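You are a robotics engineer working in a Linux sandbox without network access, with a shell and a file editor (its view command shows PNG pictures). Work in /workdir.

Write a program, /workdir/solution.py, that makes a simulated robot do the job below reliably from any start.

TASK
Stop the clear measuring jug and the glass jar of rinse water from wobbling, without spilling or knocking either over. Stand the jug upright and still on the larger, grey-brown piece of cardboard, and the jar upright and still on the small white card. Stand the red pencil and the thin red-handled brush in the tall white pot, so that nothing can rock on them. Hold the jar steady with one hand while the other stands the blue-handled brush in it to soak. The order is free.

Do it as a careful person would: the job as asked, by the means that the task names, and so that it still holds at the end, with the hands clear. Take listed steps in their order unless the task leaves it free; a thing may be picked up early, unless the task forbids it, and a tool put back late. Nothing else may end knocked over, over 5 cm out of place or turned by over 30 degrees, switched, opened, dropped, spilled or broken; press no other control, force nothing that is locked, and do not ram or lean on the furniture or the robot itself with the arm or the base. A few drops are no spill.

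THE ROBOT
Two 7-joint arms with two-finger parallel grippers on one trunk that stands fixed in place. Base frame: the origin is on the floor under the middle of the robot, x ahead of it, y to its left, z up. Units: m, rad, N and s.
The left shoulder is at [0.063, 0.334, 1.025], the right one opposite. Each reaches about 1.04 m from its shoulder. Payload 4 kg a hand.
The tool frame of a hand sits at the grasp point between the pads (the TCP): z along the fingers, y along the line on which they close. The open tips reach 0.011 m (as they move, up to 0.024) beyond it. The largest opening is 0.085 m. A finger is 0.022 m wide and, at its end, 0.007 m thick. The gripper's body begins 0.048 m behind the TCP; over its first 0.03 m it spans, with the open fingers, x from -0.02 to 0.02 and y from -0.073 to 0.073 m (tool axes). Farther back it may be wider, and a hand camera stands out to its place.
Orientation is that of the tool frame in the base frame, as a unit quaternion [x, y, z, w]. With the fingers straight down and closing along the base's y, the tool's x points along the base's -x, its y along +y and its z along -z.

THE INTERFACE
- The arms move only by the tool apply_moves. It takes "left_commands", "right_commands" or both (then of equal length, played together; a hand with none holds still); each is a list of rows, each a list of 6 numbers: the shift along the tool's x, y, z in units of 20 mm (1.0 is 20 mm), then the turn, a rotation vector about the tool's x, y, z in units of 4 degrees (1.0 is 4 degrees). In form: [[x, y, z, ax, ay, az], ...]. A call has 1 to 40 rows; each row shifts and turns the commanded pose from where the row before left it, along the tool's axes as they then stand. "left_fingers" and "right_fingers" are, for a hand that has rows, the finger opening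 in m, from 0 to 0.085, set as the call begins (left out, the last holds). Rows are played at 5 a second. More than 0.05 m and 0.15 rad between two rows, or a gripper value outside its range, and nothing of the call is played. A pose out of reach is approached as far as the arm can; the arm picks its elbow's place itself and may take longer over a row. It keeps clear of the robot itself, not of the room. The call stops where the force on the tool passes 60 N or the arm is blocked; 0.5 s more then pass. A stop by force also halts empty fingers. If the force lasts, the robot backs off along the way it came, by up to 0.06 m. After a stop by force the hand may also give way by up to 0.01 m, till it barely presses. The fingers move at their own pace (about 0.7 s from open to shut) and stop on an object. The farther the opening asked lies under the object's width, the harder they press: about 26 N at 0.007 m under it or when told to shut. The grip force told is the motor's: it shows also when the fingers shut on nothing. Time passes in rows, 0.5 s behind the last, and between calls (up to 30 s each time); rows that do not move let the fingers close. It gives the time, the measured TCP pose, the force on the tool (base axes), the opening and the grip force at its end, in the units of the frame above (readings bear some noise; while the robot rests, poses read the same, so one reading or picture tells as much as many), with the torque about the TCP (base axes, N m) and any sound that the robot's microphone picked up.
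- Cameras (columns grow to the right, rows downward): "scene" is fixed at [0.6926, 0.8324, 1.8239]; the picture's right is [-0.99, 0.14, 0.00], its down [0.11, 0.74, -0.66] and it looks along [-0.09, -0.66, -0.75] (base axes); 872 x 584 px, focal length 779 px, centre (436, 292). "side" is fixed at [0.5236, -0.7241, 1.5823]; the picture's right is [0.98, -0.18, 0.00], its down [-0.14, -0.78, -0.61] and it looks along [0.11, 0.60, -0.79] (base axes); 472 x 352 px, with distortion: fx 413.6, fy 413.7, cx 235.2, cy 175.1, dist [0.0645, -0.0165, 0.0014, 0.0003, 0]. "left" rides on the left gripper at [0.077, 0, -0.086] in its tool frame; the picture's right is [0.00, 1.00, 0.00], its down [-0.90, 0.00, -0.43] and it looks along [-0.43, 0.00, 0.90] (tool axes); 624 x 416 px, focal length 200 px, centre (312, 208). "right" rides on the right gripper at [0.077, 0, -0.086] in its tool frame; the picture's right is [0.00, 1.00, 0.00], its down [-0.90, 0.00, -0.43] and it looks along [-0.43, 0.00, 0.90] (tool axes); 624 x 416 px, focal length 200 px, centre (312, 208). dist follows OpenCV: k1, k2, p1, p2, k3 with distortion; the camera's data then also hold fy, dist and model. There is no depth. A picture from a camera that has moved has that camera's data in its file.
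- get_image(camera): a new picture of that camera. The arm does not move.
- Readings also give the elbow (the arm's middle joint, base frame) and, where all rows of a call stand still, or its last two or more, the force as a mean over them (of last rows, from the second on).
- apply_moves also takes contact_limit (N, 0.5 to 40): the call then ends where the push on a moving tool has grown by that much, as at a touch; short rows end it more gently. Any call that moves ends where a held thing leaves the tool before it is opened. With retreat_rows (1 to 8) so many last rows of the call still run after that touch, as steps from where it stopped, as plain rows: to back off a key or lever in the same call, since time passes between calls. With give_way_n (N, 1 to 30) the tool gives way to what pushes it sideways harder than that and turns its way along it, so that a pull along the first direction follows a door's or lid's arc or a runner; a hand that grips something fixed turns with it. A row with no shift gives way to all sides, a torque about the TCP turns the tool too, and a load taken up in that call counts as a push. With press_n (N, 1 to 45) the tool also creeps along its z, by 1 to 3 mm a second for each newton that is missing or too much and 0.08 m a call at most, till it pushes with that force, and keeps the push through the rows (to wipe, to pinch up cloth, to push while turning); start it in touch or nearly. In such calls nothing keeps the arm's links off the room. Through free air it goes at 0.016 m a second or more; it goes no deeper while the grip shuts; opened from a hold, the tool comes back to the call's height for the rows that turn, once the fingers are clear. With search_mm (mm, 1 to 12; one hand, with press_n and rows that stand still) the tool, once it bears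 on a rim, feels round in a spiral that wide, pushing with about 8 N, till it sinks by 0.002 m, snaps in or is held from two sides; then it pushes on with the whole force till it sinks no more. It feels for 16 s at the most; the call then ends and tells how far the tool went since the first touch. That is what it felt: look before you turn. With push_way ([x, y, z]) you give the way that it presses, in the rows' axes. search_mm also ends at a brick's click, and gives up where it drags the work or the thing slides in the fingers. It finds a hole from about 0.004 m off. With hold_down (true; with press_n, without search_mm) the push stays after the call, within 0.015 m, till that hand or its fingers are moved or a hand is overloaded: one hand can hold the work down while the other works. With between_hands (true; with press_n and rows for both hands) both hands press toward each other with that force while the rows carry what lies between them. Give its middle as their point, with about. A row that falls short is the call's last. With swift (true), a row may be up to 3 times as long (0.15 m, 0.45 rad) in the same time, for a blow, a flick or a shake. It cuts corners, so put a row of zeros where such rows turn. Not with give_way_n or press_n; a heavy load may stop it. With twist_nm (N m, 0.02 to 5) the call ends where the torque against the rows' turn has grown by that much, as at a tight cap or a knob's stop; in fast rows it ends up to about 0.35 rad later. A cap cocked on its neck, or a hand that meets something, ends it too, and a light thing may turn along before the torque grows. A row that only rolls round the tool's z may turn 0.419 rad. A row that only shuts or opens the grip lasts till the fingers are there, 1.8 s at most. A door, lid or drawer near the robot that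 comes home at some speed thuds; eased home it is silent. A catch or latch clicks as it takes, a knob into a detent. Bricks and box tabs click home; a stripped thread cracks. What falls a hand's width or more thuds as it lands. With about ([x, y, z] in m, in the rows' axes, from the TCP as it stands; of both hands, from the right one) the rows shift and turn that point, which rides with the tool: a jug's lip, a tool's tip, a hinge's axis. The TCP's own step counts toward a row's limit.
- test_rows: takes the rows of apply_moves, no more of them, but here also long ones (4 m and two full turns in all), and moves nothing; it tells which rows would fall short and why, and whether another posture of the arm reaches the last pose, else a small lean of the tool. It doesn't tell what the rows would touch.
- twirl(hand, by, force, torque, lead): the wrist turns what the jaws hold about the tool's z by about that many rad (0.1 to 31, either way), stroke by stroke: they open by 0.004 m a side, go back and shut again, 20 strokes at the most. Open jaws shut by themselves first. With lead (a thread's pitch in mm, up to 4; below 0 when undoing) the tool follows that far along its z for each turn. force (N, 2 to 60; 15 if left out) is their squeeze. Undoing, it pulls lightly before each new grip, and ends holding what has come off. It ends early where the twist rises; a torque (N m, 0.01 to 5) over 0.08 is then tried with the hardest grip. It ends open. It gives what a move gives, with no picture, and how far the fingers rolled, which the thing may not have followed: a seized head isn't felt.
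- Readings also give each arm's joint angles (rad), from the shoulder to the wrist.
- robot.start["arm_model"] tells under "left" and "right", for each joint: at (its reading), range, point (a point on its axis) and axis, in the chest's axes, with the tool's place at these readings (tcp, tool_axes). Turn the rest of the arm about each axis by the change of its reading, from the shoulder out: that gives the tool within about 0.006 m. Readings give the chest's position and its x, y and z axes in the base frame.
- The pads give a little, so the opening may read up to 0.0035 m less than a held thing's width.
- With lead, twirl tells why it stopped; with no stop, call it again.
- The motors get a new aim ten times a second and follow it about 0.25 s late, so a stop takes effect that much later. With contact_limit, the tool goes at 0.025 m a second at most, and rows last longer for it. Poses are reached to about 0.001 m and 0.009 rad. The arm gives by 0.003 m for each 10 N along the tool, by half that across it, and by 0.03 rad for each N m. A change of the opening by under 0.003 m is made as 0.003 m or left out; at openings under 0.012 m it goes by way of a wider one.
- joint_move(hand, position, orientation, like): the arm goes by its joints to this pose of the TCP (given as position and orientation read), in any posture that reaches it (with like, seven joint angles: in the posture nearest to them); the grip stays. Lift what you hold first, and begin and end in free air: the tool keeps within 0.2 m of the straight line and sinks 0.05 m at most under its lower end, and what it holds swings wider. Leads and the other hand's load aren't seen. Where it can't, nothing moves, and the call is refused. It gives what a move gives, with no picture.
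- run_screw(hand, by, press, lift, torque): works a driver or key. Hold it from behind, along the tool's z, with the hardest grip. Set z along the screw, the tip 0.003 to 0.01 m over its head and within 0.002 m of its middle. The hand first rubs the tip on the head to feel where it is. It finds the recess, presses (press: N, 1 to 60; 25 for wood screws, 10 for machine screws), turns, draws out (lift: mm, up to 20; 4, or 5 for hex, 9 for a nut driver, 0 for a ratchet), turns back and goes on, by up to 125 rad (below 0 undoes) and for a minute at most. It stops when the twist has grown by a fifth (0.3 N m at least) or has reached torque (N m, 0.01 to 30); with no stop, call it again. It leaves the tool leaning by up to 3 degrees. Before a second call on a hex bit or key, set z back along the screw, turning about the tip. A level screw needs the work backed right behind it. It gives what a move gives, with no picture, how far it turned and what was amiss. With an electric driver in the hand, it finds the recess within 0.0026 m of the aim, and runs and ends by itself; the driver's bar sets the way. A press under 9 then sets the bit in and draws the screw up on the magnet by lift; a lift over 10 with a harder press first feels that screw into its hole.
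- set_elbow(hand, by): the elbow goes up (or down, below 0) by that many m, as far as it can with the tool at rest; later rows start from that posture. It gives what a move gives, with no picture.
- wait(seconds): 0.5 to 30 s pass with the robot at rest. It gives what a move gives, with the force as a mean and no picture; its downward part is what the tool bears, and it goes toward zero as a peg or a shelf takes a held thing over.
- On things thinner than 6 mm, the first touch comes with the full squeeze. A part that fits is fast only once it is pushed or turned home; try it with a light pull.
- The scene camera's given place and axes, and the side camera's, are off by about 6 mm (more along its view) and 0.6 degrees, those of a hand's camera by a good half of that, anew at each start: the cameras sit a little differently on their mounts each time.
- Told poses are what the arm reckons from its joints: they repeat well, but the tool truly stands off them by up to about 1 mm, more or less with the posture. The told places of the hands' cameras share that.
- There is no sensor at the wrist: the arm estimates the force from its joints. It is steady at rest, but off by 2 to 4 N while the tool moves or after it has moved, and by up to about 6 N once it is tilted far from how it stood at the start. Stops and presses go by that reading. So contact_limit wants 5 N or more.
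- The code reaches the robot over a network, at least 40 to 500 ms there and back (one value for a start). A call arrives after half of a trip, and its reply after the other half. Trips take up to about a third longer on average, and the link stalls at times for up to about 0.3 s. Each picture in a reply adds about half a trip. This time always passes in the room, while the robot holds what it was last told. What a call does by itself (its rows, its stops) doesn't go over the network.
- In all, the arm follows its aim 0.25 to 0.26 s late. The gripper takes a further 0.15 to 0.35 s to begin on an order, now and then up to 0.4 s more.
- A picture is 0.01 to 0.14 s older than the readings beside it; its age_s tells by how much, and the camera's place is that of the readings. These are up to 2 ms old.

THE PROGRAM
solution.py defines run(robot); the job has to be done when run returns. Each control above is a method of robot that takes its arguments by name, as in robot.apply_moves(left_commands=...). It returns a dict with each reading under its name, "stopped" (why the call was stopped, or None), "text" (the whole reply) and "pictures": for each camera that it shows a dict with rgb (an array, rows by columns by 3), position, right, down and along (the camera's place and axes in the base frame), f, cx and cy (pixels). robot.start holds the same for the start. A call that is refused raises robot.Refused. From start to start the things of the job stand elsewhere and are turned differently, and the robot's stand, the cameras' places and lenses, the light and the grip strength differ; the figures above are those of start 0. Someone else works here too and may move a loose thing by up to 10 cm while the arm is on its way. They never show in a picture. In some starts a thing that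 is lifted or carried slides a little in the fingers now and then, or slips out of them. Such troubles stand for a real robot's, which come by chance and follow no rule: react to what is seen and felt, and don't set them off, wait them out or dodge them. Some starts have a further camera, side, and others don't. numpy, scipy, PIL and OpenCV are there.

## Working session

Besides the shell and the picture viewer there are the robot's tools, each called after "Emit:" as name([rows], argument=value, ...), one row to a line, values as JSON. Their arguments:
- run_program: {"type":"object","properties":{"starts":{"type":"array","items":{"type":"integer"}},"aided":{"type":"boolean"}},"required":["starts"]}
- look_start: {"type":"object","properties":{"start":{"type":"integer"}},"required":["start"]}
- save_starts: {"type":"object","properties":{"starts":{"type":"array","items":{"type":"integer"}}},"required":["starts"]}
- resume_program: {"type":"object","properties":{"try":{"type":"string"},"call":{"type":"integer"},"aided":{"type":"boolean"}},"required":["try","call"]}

Start 0 reads:
time_s: 0.0
left_position: [0.3632, 0.1012, 1.1662]
left_orientation: [-0.001, 1.0, -0.001, 0.0]
left_contact_force: [0.0, 0.0, 0.0]
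left_wrist_torque: [0.0, 0.0, 0.0]
left_width: 0.0852
left_grip_force: 0.1
left_joint angles: [0.597, 0.162, -0.058, 1.295, 0.009, 1.684, 2.487]
left_elbow: [0.119, 0.2969, 1.4401]
right_position: [0.3851, -0.2512, 1.1363]
right_orientation: [-0.001, 1.0, -0.001, 0.0]
right_contact_force: [0.0, 0.0, 0.0]
right_wrist_torque: [0.0, 0.0, 0.0]
right_width: 0.0852
right_grip_force: 0.0
right_joint angles: [-0.876, 0.398, -1.618, 1.492, 0.401, 1.662, 2.436]
right_elbow: [0.1509, -0.458, 1.4151]
chest position: [-0.0, -0.0001, 1.0248]
chest axes: [[1.0, -0.0002, 0.0], [0.0002, 1.0, 0.0], [0.0, 0.0, 1.0]]
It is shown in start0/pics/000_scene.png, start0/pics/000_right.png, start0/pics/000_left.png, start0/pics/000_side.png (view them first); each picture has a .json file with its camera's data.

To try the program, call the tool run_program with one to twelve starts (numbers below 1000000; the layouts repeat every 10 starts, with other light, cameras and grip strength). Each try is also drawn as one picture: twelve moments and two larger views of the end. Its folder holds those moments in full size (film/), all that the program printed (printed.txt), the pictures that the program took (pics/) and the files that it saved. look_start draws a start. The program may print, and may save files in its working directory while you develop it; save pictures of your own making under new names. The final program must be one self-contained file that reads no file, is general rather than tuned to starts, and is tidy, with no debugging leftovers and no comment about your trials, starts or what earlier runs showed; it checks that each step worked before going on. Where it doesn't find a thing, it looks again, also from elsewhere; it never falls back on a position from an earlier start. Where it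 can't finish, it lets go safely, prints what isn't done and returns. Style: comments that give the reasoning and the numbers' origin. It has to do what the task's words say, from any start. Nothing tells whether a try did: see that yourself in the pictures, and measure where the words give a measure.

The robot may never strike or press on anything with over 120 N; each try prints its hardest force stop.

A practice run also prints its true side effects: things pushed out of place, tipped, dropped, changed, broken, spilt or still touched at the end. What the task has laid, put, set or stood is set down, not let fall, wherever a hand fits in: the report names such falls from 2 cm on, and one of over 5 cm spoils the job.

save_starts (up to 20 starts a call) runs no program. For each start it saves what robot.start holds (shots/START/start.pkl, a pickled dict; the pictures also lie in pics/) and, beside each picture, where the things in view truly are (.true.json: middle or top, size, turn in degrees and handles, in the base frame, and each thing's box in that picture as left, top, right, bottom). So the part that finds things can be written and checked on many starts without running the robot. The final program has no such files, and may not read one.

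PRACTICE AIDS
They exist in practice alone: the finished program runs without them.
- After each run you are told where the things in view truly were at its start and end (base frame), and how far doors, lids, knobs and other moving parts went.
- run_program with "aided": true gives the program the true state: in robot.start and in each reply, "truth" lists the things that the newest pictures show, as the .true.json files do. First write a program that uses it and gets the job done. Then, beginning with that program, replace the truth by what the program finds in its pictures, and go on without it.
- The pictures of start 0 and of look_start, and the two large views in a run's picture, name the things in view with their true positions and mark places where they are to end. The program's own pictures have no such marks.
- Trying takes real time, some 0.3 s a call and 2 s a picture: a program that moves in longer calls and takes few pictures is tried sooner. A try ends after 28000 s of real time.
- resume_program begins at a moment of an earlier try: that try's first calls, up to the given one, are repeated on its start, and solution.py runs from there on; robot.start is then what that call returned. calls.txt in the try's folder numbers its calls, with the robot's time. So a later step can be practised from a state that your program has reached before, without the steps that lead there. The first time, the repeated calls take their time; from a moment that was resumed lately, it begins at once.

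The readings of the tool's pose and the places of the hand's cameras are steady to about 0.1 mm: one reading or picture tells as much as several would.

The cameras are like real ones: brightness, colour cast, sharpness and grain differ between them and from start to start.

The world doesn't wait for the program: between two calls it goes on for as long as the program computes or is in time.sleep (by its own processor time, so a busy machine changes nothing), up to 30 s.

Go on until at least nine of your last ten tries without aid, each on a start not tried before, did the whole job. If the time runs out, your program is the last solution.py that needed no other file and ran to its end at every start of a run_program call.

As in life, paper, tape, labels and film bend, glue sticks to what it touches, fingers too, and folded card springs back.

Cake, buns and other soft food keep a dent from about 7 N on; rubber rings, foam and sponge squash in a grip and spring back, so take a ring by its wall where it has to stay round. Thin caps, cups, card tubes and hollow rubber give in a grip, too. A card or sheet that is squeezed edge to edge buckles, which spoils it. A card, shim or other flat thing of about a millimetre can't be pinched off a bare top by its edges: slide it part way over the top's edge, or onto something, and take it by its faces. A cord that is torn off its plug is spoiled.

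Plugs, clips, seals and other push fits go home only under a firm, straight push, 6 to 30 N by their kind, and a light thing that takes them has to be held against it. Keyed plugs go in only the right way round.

```bash
cd /workdir; ls -laR . | head -50; cat start0/pics/*.json; nproc; free -g; python3 -V; python3 -c "import cv2, scipy, numpy; print(cv2.__version__, scipy.__version__, numpy.__version__)"; pip list 2>/dev/null
```

```text
.:
total 16
drwxr-xr-x  4 agent agent 4096 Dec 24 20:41 .
drwxr-xr-x 22 root  root  4096 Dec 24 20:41 ..
drwxr-xr-x  2 agent agent 4096 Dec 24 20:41 pics
drwxr-xr-x  3 agent agent 4096 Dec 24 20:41 start0

./pics:
total 8
drwxr-xr-x 2 agent agent 4096 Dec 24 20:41 .
drwxr-xr-x 4 agent agent 4096 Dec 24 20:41 ..

./start0:
total 12
drwxr-xr-x 3 agent agent 4096 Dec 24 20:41 .
drwxr-xr-x 4 agent agent 4096 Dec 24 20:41 ..
drwxr-xr-x 2 agent agent 4096 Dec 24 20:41 pics

./start0/pics:
total 1700
drwxr-xr-x 2 agent agent   4096 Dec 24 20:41 .
drwxr-xr-x 3 agent agent   4096 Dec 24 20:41 ..
-rw-r--r-- 1 agent agent    196 Jan  1  1970 000_left.json
-rw-r--r-- 1 agent agent 341465 Jan  1  1970 000_left.png
-rw-r--r-- 1 agent agent    198 Jan  1  1970 000_right.json
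-rw-r--r-- 1 agent agent 331678 Jan  1  1970 000_right.png
-rw-r--r-- 1 agent agent    197 Jan  1  1970 000_scene.json
-rw-r--r-- 1 agent agent 805339 Jan  1  1970 000_scene.png
-rw-r--r-- 1 agent agent    274 Jan  1  1970 000_side.json
-rw-r--r-- 1 agent agent 232895 Jan  1  1970 000_side.png
{"position": [0.286, 0.1004, 1.2524], "right": [-0.0003, 1.0, -0.0025], "down": [0.9029, 0.0013, 0.4299], "along": [0.4299, -0.0022, -0.9029], "f": 200.1, "cx": 312.0, "cy": 208.0, "age_s": 0.029}{"position": [0.3087, -0.2525, 1.2236], "right": [-0.0012, 1.0, -0.0037], "down": [0.9028, 0.0026, 0.4302], "along": [0.4302, -0.0029, -0.9028], "f": 200.1, "cx": 312.0, "cy": 208.0, "age_s": 0.029}{"position": [0.6926, 0.8324, 1.8239], "right": [-0.9899, 0.1416, 0.0], "down": [0.1059, 0.7401, -0.6641], "along": [-0.094, -0.6574, -0.7477], "f": 779.2, "cx": 436.0, "cy": 292.0, "age_s": 0.046}{"position": [0.5236, -0.7241, 1.5823], "right": [0.9842, -0.1768, 0.0], "down": [-0.1402, -0.7802, -0.6096], "along": [0.1078, 0.6, -0.7927], "f": 413.6, "cx": 235.2, "cy": 175.1, "fy": 413.7, "dist": [0.0645, -0.0165, 0.0014, 0.0003, 0], "model": "radial", "age_s": 0.036}2
               total        used        free      shared  buff/cache   available
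Mem:               3           0           3           0           0           3
Swap:              0           0           0
Python 3.13.15
4.12.0 1.16.1 2.3.5
```

View /workdir/start0/pics/000_scene.png

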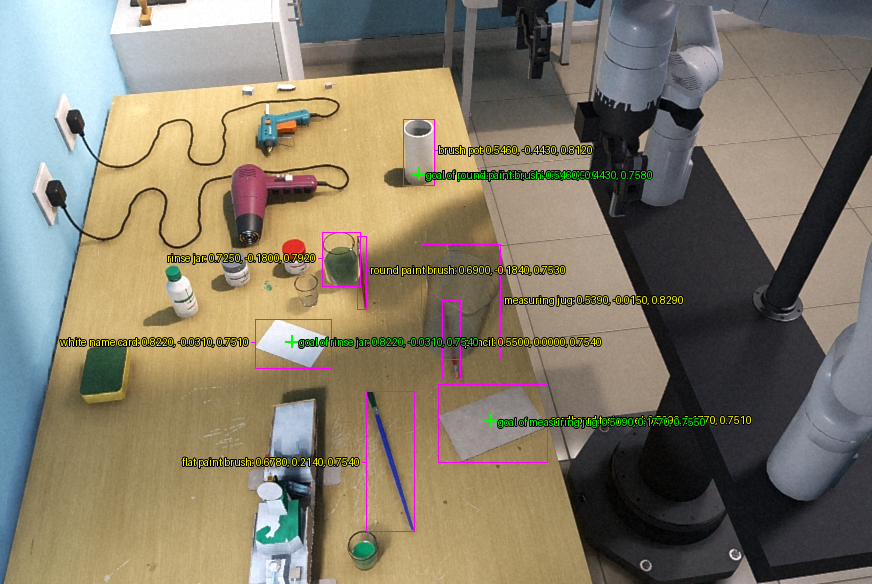

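View /workdir/start0/pics/000_right.png

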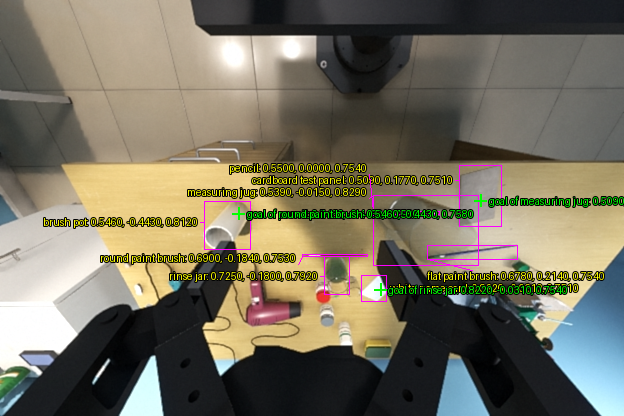

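View /workdir/start0/pics/000_left.png

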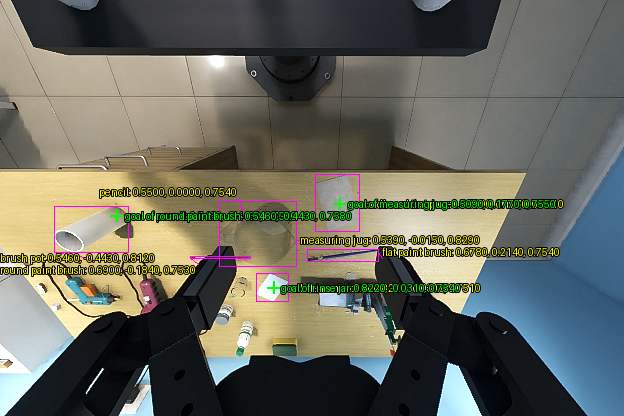

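View /workdir/start0/pics/000_side.png

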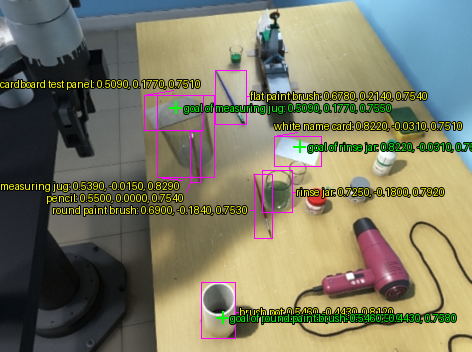

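Emit:
save_starts(starts=[0,1,2,3,4,5,6,7,8,9,10,11,12,13,14,15,16,17,18,19])

```text
shots/0: start.pkl, pics/000_scene.true.json, pics/000_right.true.json, pics/000_left.true.json, pics/000_side.true.json
shots/1: start.pkl, pics/000_scene.true.json, pics/000_right.true.json, pics/000_left.true.json, pics/000_side.true.json
shots/2: start.pkl, pics/000_scene.true.json, pics/000_right.true.json, pics/000_left.true.json, pics/000_side.true.json
shots/3: start.pkl, pics/000_scene.true.json, pics/000_right.true.json, pics/000_left.true.json, pics/000_side.true.json
shots/4: start.pkl, pics/000_scene.true.json, pics/000_right.true.json, pics/000_left.true.json, pics/000_side.true.json
shots/5: start.pkl, pics/000_scene.true.json, pics/000_right.true.json, pics/000_left.true.json, pics/000_side.true.json
shots/6: start.pkl, pics/000_scene.true.json, pics/000_right.true.json, pics/000_left.true.json, pics/000_side.true.json
shots/7: start.pkl, pics/000_scene.true.json, pics/000_right.true.json, pics/000_left.true.json, pics/000_side.true.json
shots/8: start.pkl, pics/000_scene.true.json, pics/000_right.true.json, pics/000_left.true.json, pics/000_side.true.json
shots/9: start.pkl, pics/000_scene.true.json, pics/000_right.true.json, pics/000_left.true.json, pics/000_side.true.json
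shots/10: start.pkl, pics/000_scene.true.json, pics/000_right.true.json, pics/000_left.true.json, pics/000_side.true.json
shots/11: start.pkl, pics/000_scene.true.json, pics/000_right.true.json, pics/000_left.true.json, pics/000_side.true.json
shots/12: start.pkl, pics/000_scene.true.json, pics/000_right.true.json, pics/000_left.true.json, pics/000_side.true.json
shots/13: start.pkl, pics/000_scene.true.json, pics/000_right.true.json, pics/000_left.true.json, pics/000_side.true.json
shots/14: start.pkl, pics/000_scene.true.json, pics/000_right.true.json, pics/000_left.true.json, pics/000_side.true.json
shots/15: start.pkl, pics/000_scene.true.json, pics/000_right.true.json, pics/000_left.true.json, pics/000_side.true.json
shots/16: start.pkl, pics/000_scene.true.json, pics/000_right.true.json, pics/000_left.true.json, pics/000_side.true.json
shots/17: start.pkl, pics/000_scene.true.json, pics/000_right.true.json, pics/000_left.true.json, pics/000_side.true.json
shots/18: start.pkl, pics/000_scene.true.json, pics/000_right.true.json, pics/000_left.true.json, pics/000_side.true.json
shots/19: start.pkl, pics/000_scene.true.json, pics/000_right.true.json, pics/000_left.true.json, pics/000_side.true.json
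```

```bash
cd /workdir; ls -R shots/0 shots/1; cat shots/0/pics/000_scene.true.json; echo; python3 -c "
import pickle
s=pickle.load(open('shots/0/start.pkl','rb'))
for k,v in s.items():
    if k=='pictures':
        for c,p in v.items(): print(c,{a:(b if a!='rgb' else b.shape) for a,b in p.items()})
    else: print(k,':',v)
"; for i in $(seq 0 19); do ls shots/$i/pics | grep png | tr '\n' ' '; echo; done
```

```text
shots/0:
pics
start.pkl

shots/0/pics:
000_left.json
000_left.png
000_left.true.json
000_right.json
000_right.png
000_right.true.json
000_scene.json
000_scene.png
000_scene.true.json
000_side.json
000_side.png
000_side.true.json

shots/1:
pics
start.pkl

shots/1/pics:
000_left.json
000_left.png
000_left.true.json
000_right.json
000_right.png
000_right.true.json
000_scene.json
000_scene.png
000_scene.true.json
000_side.json
000_side.png
000_side.true.json
{"time_s": 0.0, "things": [{"name": "measuring jug", "centre": [0.539, -0.015, 0.829], "size": [0.173, 0.12, 0.145], "yaw": -90.0, "tilt": 8, "foot_top_z": [0.748, 0.909], "handles": [[0.538, -0.095, 0.836]], "box": [421, 244, 500, 359]}, {"name": "cardboard test panel", "centre": [0.509, 0.177, 0.751], "size": [0.15, 0.09, 0.002], "yaw": -164.0, "tilt": 0, "foot_top_z": [0.75, 0.752], "box": [438, 384, 547, 462]}, {"name": "rinse jar", "centre": [0.725, -0.18, 0.792], "size": [0.064, 0.064, 0.085], "yaw": -90.0, "tilt": 0, "foot_top_z": [0.75, 0.835], "box": [322, 232, 360, 286]}, {"name": "white name card", "centre": [0.822, -0.031, 0.751], "size": [0.11, 0.07, 0.002], "yaw": 148.0, "tilt": 0, "foot_top_z": [0.75, 0.751], "box": [255, 319, 331, 368]}, {"name": "pencil", "centre": [0.55, 0.0, 0.754], "size": [0.172, 0.008, 0.008], "yaw": -90.0, "tilt": 0, "foot_top_z": [0.75, 0.758], "box": [442, 300, 460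, 379]}, {"name": "brush pot", "centre": [0.546, -0.443, 0.812], "size": [0.06, 0.06, 0.125], "yaw": 65.0, "tilt": 0, "foot_top_z": [0.75, 0.875], "box": [403, 119, 434, 185]}, {"name": "round paint brush", "centre": [0.69, -0.184, 0.753], "size": [0.188, 0.006, 0.006], "yaw": -90.0, "tilt": 0, "foot_top_z": [0.75, 0.756], "box": [357, 236, 366, 309]}, {"name": "flat paint brush", "centre": [0.678, 0.214, 0.754], "size": [0.253, 0.011, 0.008], "yaw": -81.0, "tilt": 0, "foot_top_z": [0.749, 0.758], "box": [366, 391, 414, 531]}]}
stopped : None
text : time_s: 0.0
left_position: [0.3632, 0.1012, 1.1662]
left_orientation: [-0.001, 1.0, -0.001, 0.0]
left_contact_force: [0.0, 0.0, 0.0]
left_wrist_torque: [0.0, 0.0, 0.0]
left_width: 0.0852
left_grip_force: 0.1
left_joint angles: [0.597, 0.162, -0.058, 1.295, 0.009, 1.684, 2.487]
left_elbow: [0.119, 0.2969, 1.4401]
right_position: [0.3851, -0.2512, 1.1363]
right_orientation: [-0.001, 1.0, -0.001, 0.0]
right_contact_force: [0.0, 0.0, 0.0]
right_wrist_torque: [0.0, 0.0, 0.0]
right_width: 0.0852
right_grip_force: 0.0
right_joint angles: [-0.876, 0.398, -1.618, 1.492, 0.401, 1.662, 2.436]
right_elbow: [0.1509, -0.458, 1.4151]
chest position: [-0.0, -0.0001, 1.0248]
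chest axes: [[1.0, -0.0002, 0.0], [0.0002, 1.0, 0.0], [0.0, 0.0, 1.0]]
time_s : 0.0
left_position : [0.3632, 0.1012, 1.1662]
left_orientation : [-0.001, 1.0, -0.001, 0.0]
left_contact_force : [0.0, 0.0, 0.0]
left_wrist_torque : [0.0, 0.0, 0.0]
left_width : 0.0852
left_grip_force : 0.1
left_joint angles : [0.597, 0.162, -0.058, 1.295, 0.009, 1.684, 2.487]
left_elbow : [0.119, 0.2969, 1.4401]
right_position : [0.3851, -0.2512, 1.1363]
right_orientation : [-0.001, 1.0, -0.001, 0.0]
right_contact_force : [0.0, 0.0, 0.0]
right_wrist_torque : [0.0, 0.0, 0.0]
right_width : 0.0852
right_grip_force : 0.0
right_joint angles : [-0.876, 0.398, -1.618, 1.492, 0.401, 1.662, 2.436]
right_elbow : [0.1509, -0.458, 1.4151]
chest position : [-0.0, -0.0001, 1.0248]
chest axes : [[1.0, -0.0002, 0.0], [0.0002, 1.0, 0.0], [0.0, 0.0, 1.0]]
scene {'position': array([0.6926, 0.8324, 1.8239]), 'right': array([-0.9899,  0.1416,  0.    ]), 'down': array([ 0.1059,  0.7401, -0.6641]), 'along': array([-0.094 , -0.6574, -0.7477]), 'f': 779.2, 'cx': 436.0, 'cy': 292.0, 'age_s': 0.046, 'rgb': (584, 872, 3)}
right {'position': array([ 0.3087, -0.2525,  1.2236]), 'right': array([-0.0012,  1.    , -0.0037]), 'down': array([0.9028, 0.0026, 0.4302]), 'along': array([ 0.4302, -0.0029, -0.9028]), 'f': 200.1, 'cx': 312.0, 'cy': 208.0, 'age_s': 0.029, 'rgb': (416, 624, 3)}
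left {'position': array([0.286 , 0.1004, 1.2524]), 'right': array([-3.0e-04,  1.0e+00, -2.5e-03]), 'down': array([0.9029, 0.0013, 0.4299]), 'along': array([ 0.4299, -0.0022, -0.9029]), 'f': 200.1, 'cx': 312.0, 'cy': 208.0, 'age_s': 0.029, 'rgb': (416, 624, 3)}
side {'position': array([ 0.5236, -0.7241,  1.5823]), 'right': array([ 0.9842, -0.1768,  0.    ]), 'down': array([-0.1402, -0.7802, -0.6096]), 'along': array([ 0.1078,  0.6   , -0.7927]), 'f': 413.6, 'cx': 235.2, 'cy': 175.1, 'fy': 413.7, 'dist': array([ 0.0645, -0.0165,  0.0014,  0.0003,  0.    ]), 'model': 'radial', 'age_s': 0.036, 'rgb': (352, 472, 3)}
arm_model : {'left': {'at': [0.59638, 0.16179, -0.05777, 1.29573, 0.00873, 1.68354, 2.48779], 'range': [[-3.05433, 3.05433], [-2.19911, 2.19911], [-3.05433, 3.05433], [0.03491, 2.53073], [-3.05433, 3.05433], [-2.04204, 2.04204], [-3.05433, 3.05433]], 'point': [[0.06, 0.33, -0.1284], [0.063, 0.3344, 0.0], [0.0947, 0.3207, 0.2076], [0.1188, 0.2966, 0.4153], [0.2795, 0.1658, 0.439], [0.3631, 0.1018, 0.451], [0.363, 0.1015, 0.2835]], 'axis': [[0.0, 0.0, -1.0], [0.5616, 0.8274, 0.0], [0.1333, -0.0905, 0.9869], [0.6078, 0.7941, -0.0093], [0.7896, -0.603, 0.1133], [0.607, 0.7947, -0.0006], [0.0003, -0.001, -1.0]], 'slides': [False, False, False, False, False, False, False], 'tcp': [0.3631, 0.1014, 0.1415], 'tool_axes': [[-1.0, -0.0016, -0.0003], [-0.0016, 1.0, -0.001], [0.0003, -0.001, -1.0]]}, 'right': {'at': [-0.87581, 0.39794, -1.61722, 1.49295, 0.40125, 1.66138, 2.43683], 'range': [[-3.05433, 3.05433], [-2.19911, 2.19911], [-3.05433, 3.05433], [0.03491, 2.53073], [-3.05433, 3.05433], [-2.04204, 2.04204], [-3.05433, 3.05433]], 'point': [[0.06, -0.33, -0.1284], [0.0559, -0.3334, 0.0], [0.1032, -0.4001, 0.1939], [0.1514, -0.4584, 0.3904], [0.3052, -0.3192, 0.4115], [0.3852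, -0.2505, 0.421], [0.3853, -0.2507, 0.2535]], 'axis': [[0.0, 0.0, 1.0], [0.7681, 0.6403, 0.0], [-0.2481, 0.2976, -0.9219], [-0.6253, 0.6776, 0.3871], [-0.7569, -0.6473, -0.0896], [-0.6498, 0.7601, -0.0021], [-0.0007, 0.0022, 1.0]], 'slides': [False, False, False, False, False, False, False], 'tcp': [0.3854, -0.251, 0.1115], 'tool_axes': [[-1.0, -0.0025, -0.0007], [-0.0025, 1.0, -0.0022], [0.0007, -0.0022, -1.0]]}}
000_left.png 000_right.png 000_scene.png 000_side.png 
000_left.png 000_right.png 000_scene.png 000_side.png 
000_left.png 000_right.png 000_scene.png 000_side.png 
000_left.png 000_right.png 000_scene.png 000_side.png 
000_left.png 000_right.png 000_scene.png 000_side.png 
000_left.png 000_right.png 000_scene.png 000_side.png 
000_left.png 000_right.png 000_scene.png 000_side.png 
000_left.png 000_right.png 000_scene.png 000_side.png 
000_left.png 000_right.png 000_scene.png 000_side.png 
000_left.png 000_right.png 000_scene.png 000_side.png 
000_left.png 000_right.png 000_scene.png 000_side.png 
000_left.png 000_right.png 000_scene.png 000_side.png 
000_left.png 000_right.png 000_scene.png 000_side.png 
000_left.png 000_right.png 000_scene.png 000_side.png 
000_left.png 000_right.png 000_scene.png 000_side.png 
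000_left.png 000_right.png 000_scene.png 000_side.png 
000_left.png 000_right.png 000_scene.png 000_side.png 
000_left.png 000_right.png 000_scene.png 000_side.png 
000_left.png 000_right.png 000_scene.png 000_side.png 
000_left.png 000_right.png 000_scene.png 000_side.png 
```

View /workdir/shots/0/pics/000_scene.png

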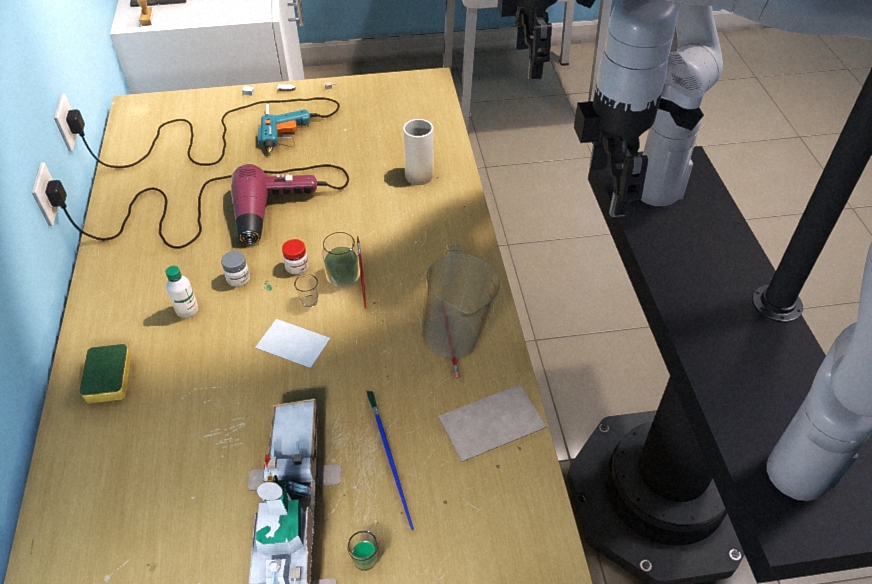

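```bash
cd /workdir; cat > tr.py <<'E'
import json,pickle,sys,numpy as np
def truth(i):
    d={}
    for c in ['side','left','right','scene']:
        try: t=json.load(open(f'shots/{i}/pics/000_{c}.true.json'))
        except Exception: continue
        for th in t['things']: d[th['name']]=th
    return d
def start(i): return pickle.load(open(f'shots/{i}/start.pkl','rb'))
if __name__=='__main__':
  for i in range(20):
    s=start(i)
    print('---',i,s['left_position'],s['right_position'],s['chest position'],'scene',s['pictures']['scene']['position'],s['pictures']['scene']['f'],s['pictures']['scene']['rgb'].shape, s['pictures']['left']['f'],s['pictures']['left']['rgb'].shape)
    for n,t in truth(i).items():
        print('  ',n.ljust(22),t['centre'],t['size'],t['yaw'],t['tilt'],t['foot_top_z'],t.get('handles',''))
E
python3 tr.py | head -125
python3 -c "
import cv2,numpy as np
for k in range(3):
    ims=[cv2.resize(cv2.imread(f'shots/{i}/pics/000_scene.png'),(872,584)) for i in range(4*k+1,4*k+5)]
    cv2.imwrite(f'pics/m{k}.png',np.vstack([np.hstack(ims[:2]),np.hstack(ims[2:])]))
"
```

```text
--- 0 [0.3632, 0.1012, 1.1662] [0.3851, -0.2512, 1.1363] [-0.0, -0.0001, 1.0248] scene [0.6926 0.8324 1.8239] 779.2 (584, 872, 3) 200.1 (416, 624, 3)
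   measuring jug          [0.539, -0.015, 0.829] [0.173, 0.12, 0.145] -90.0 8 [0.748, 0.909] [[0.538, -0.095, 0.836]]
   cardboard test panel   [0.509, 0.177, 0.751] [0.15, 0.09, 0.002] -164.0 0 [0.75, 0.752] 
   rinse jar              [0.725, -0.18, 0.792] [0.064, 0.064, 0.085] -90.0 0 [0.75, 0.835] 
   white name card        [0.822, -0.031, 0.751] [0.11, 0.07, 0.002] 148.0 0 [0.75, 0.751] 
   pencil                 [0.55, 0.0, 0.754] [0.172, 0.008, 0.008] -90.0 0 [0.75, 0.758] 
   brush pot              [0.546, -0.443, 0.812] [0.06, 0.06, 0.125] 65.0 0 [0.75, 0.875] 
   round paint brush      [0.69, -0.184, 0.753] [0.188, 0.006, 0.006] -90.0 0 [0.75, 0.756] 
   flat paint brush       [0.678, 0.214, 0.754] [0.253, 0.011, 0.008] -81.0 0 [0.749, 0.758] 
--- 1 [0.3701, 0.068, 1.1752] [0.4666, -0.3757, 1.1296] [-0.0002, 0.0, 1.0248] scene [0.1741 0.6168 1.4486] 611.1 (584, 872, 3) 200.1 (416, 624, 3)
   measuring jug          [0.489, -0.065, 0.829] [0.173, 0.12, 0.145] -90.0 8 [0.748, 0.909] [[0.488, -0.145, 0.836]]
   cardboard test panel   [0.429, 0.111, 0.751] [0.15, 0.09, 0.002] 175.0 0 [0.75, 0.752] 
   rinse jar              [0.675, -0.23, 0.792] [0.064, 0.064, 0.085] -90.0 0 [0.75, 0.835] 
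   white name card        [0.729, -0.044, 0.751] [0.11, 0.07, 0.002] 4.0 0 [0.75, 0.751] 
   pencil                 [0.5, -0.05, 0.754] [0.172, 0.008, 0.008] -90.0 0 [0.75, 0.758] 
   brush pot              [0.444, -0.339, 0.812] [0.06, 0.06, 0.125] 29.0 0 [0.75, 0.875] 
   round paint brush      [0.64, -0.234, 0.753] [0.188, 0.006, 0.006] -90.0 0 [0.75, 0.756] 
   flat paint brush       [0.586, 0.23, 0.754] [0.253, 0.011, 0.008] 101.0 0 [0.749, 0.758] 
--- 2 [0.4288, 0.1657, 1.1178] [0.3994, -0.2289, 1.1444] [-0.0, 0.0002, 1.0247] scene [0.7378 0.6666 1.6295] 595.3 (584, 872, 3) 200.1 (416, 624, 3)
   measuring jug          [0.439, -0.015, 0.829] [0.173, 0.12, 0.145] -90.0 8 [0.748, 0.909] [[0.438, -0.095, 0.836]]
   cardboard test panel   [0.433, 0.36, 0.751] [0.15, 0.09, 0.002] -112.0 0 [0.75, 0.752] 
   rinse jar              [0.625, -0.18, 0.792] [0.064, 0.064, 0.085] -90.0 0 [0.75, 0.835] 
   white name card        [0.845, 0.018, 0.751] [0.11, 0.07, 0.002] -146.0 0 [0.75, 0.751] 
   pencil                 [0.45, 0.0, 0.754] [0.172, 0.008, 0.008] -90.0 0 [0.75, 0.758] 
   brush pot              [0.483, -0.443, 0.812] [0.06, 0.06, 0.125] 75.0 0 [0.75, 0.875] 
   round paint brush      [0.59, -0.184, 0.753] [0.188, 0.006, 0.006] -90.0 0 [0.75, 0.756] 
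   flat paint brush       [0.623, 0.096, 0.754] [0.253, 0.011, 0.008] -90.0 0 [0.749, 0.758] 
   red flag               [0.734, 0.312, 0.938] [0.014, 0.003, 0.043] -96.0 0 [0.916, 0.959] 
--- 3 [0.3504, 0.1342, 1.1824] [0.4021, -0.2217, 1.1484] [-0.0001, 0.0001, 1.0249] scene [ 0.5822 -0.4694  1.6759] 677.8 (584, 872, 3) 200.1 (416, 624, 3)
   measuring jug          [0.539, 0.035, 0.829] [0.173, 0.12, 0.145] -90.0 8 [0.748, 0.909] [[0.538, -0.045, 0.836]]
   cardboard test panel   [0.528, 0.265, 0.751] [0.15, 0.09, 0.002] 23.0 0 [0.75, 0.752] 
   rinse jar              [0.725, -0.13, 0.792] [0.064, 0.064, 0.085] -90.0 0 [0.75, 0.835] 
   white name card        [0.953, 0.044, 0.751] [0.11, 0.07, 0.002] -6.0 0 [0.75, 0.751] 
   pencil                 [0.55, 0.05, 0.754] [0.172, 0.008, 0.008] -90.0 0 [0.75, 0.758] 
   brush pot              [0.502, -0.258, 0.812] [0.06, 0.06, 0.125] -68.0 0 [0.75, 0.875] 
   round paint brush      [0.69, -0.134, 0.753] [0.188, 0.006, 0.006] -90.0 0 [0.75, 0.756] 
   flat paint brush       [0.71, 0.236, 0.754] [0.253, 0.011, 0.008] 83.0 0 [0.749, 0.758] 
--- 4 [0.4375, 0.1424, 1.0914] [0.4104, -0.2081, 1.1118] [0.0001, -0.0001, 1.0248] scene [0.7216 0.6013 1.667 ] 509.9 (584, 872, 3) 200.1 (416, 624, 3)
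   measuring jug          [0.489, -0.015, 0.829] [0.173, 0.12, 0.145] -90.0 8 [0.748, 0.909] [[0.488, -0.095, 0.836]]
   cardboard test panel   [0.443, 0.335, 0.751] [0.15, 0.09, 0.002] 18.0 0 [0.75, 0.752] 
   rinse jar              [0.675, -0.18, 0.792] [0.064, 0.064, 0.085] -90.0 0 [0.75, 0.835] 
   white name card        [0.895, -0.022, 0.751] [0.11, 0.07, 0.002] -100.0 0 [0.75, 0.751] 
   pencil                 [0.5, 0.0, 0.754] [0.172, 0.008, 0.008] -90.0 0 [0.75, 0.758] 
   brush pot              [0.424, -0.29, 0.812] [0.06, 0.06, 0.125] -86.0 0 [0.75, 0.875] 
   round paint brush      [0.64, -0.184, 0.753] [0.188, 0.006, 0.006] -90.0 0 [0.75, 0.756] 
   flat paint brush       [0.623, 0.379, 0.754] [0.253, 0.011, 0.008] 97.0 0 [0.749, 0.758] 
   red flag               [0.784, 0.312, 0.938] [0.014, 0.003, 0.043] -96.0 0 [0.916, 0.959] 
--- 5 [0.3614, 0.1028, 1.1659] [0.3922, -0.2404, 1.1497] [0.0001, -0.0001, 1.0249] scene [ 0.7153 -0.6578  1.6293] 589.8 (584, 872, 3) 200.1 (416, 624, 3)
   measuring jug          [0.489, -0.065, 0.829] [0.173, 0.12, 0.145] -90.0 8 [0.748, 0.909] [[0.488, -0.145, 0.836]]
   cardboard test panel   [0.494, 0.315, 0.751] [0.15, 0.09, 0.002] 65.0 0 [0.75, 0.752] 
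   rinse jar              [0.675, -0.23, 0.792] [0.064, 0.064, 0.085] -90.0 0 [0.75, 0.835] 
   white name card        [0.633, -0.067, 0.751] [0.11, 0.07, 0.002] -171.0 0 [0.75, 0.751] 
   pencil                 [0.5, -0.05, 0.754] [0.172, 0.008, 0.008] -90.0 0 [0.75, 0.758] 
   brush pot              [0.458, -0.448, 0.812] [0.06, 0.06, 0.125] 139.0 0 [0.75, 0.875] 
   round paint brush      [0.64, -0.234, 0.753] [0.188, 0.006, 0.006] -90.0 0 [0.75, 0.756] 
   flat paint brush       [0.65, 0.114, 0.754] [0.253, 0.011, 0.008] 100.0 0 [0.749, 0.758] 
--- 6 [0.4345, 0.1491, 1.1138] [0.3233, -0.1923, 1.188] [0.0001, 0.0, 1.0248] scene [ 0.3756 -0.525   1.6894] 802.3 (584, 872, 3) 200.1 (416, 624, 3)
   measuring jug          [0.539, -0.015, 0.829] [0.173, 0.12, 0.145] -90.0 8 [0.748, 0.909] [[0.538, -0.095, 0.836]]
   cardboard test panel   [0.501, 0.202, 0.751] [0.15, 0.09, 0.002] 167.0 0 [0.75, 0.752] 
   rinse jar              [0.725, -0.18, 0.792] [0.064, 0.064, 0.085] -90.0 0 [0.75, 0.835] 
   white name card        [0.78, -0.026, 0.751] [0.11, 0.07, 0.002] -171.0 0 [0.75, 0.751] 
   pencil                 [0.55, 0.0, 0.754] [0.172, 0.008, 0.008] -90.0 0 [0.75, 0.758] 
   brush pot              [0.646, -0.369, 0.812] [0.06, 0.06, 0.125] -23.0 0 [0.75, 0.875] 
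   round paint brush      [0.69, -0.184, 0.753] [0.188, 0.006, 0.006] -90.0 0 [0.75, 0.756] 
   flat paint brush       [0.645, 0.312, 0.754] [0.253, 0.011, 0.008] 95.0 0 [0.749, 0.758] 
--- 7 [0.4516, 0.0872, 1.0998] [0.4373, -0.3229, 1.1139] [-0.0001, -0.0001, 1.0249] scene [0.2766 0.6028 1.3418] 673.1 (584, 872, 3) 200.1 (416, 624, 3)
   measuring jug          [0.439, -0.065, 0.829] [0.173, 0.12, 0.145] -90.0 8 [0.748, 0.909] [[0.438, -0.145, 0.836]]
   cardboard test panel   [0.409, 0.115, 0.751] [0.15, 0.09, 0.002] -172.0 0 [0.75, 0.752] 
   rinse jar              [0.625, -0.23, 0.792] [0.064, 0.064, 0.085] -90.0 0 [0.75, 0.835] 
   white name card        [0.762, -0.024, 0.751] [0.11, 0.07, 0.002] 175.0 0 [0.75, 0.751] 
   pencil                 [0.45, -0.05, 0.754] [0.172, 0.008, 0.008] -90.0 0 [0.75, 0.758] 
   brush pot              [0.474, -0.358, 0.812] [0.06, 0.06, 0.125] -99.0 0 [0.75, 0.875] 
   round paint brush      [0.59, -0.234, 0.753] [0.188, 0.006, 0.006] -90.0 0 [0.75, 0.756] 
   flat paint brush       [0.547, 0.133, 0.754] [0.253, 0.011, 0.008] 106.0 0 [0.749, 0.758] 
   red flag               [0.734, 0.262, 0.938] [0.014, 0.003, 0.043] -96.0 0 [0.916, 0.959] 
   red paint pot cap      [0.71, -0.265, 0.798] [0.043, 0.043, 0.011] -90.0 0 [0.792, 0.803] 
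   red paint pot          [0.71, -0.265, 0.775] [0.044, 0.044, 0.05] -90.0 0 [0.75, 0.8] Traceback (most recent call last):
  File "/workdir/tr.py", line 15, in <module>
    print('  ',n.ljust(22),t['centre'],t['size'],t['yaw'],t['tilt'],t['foot_top_z'],t.get('handles',''))
                                       ~^^^^^^^^
KeyError: 'size'
```

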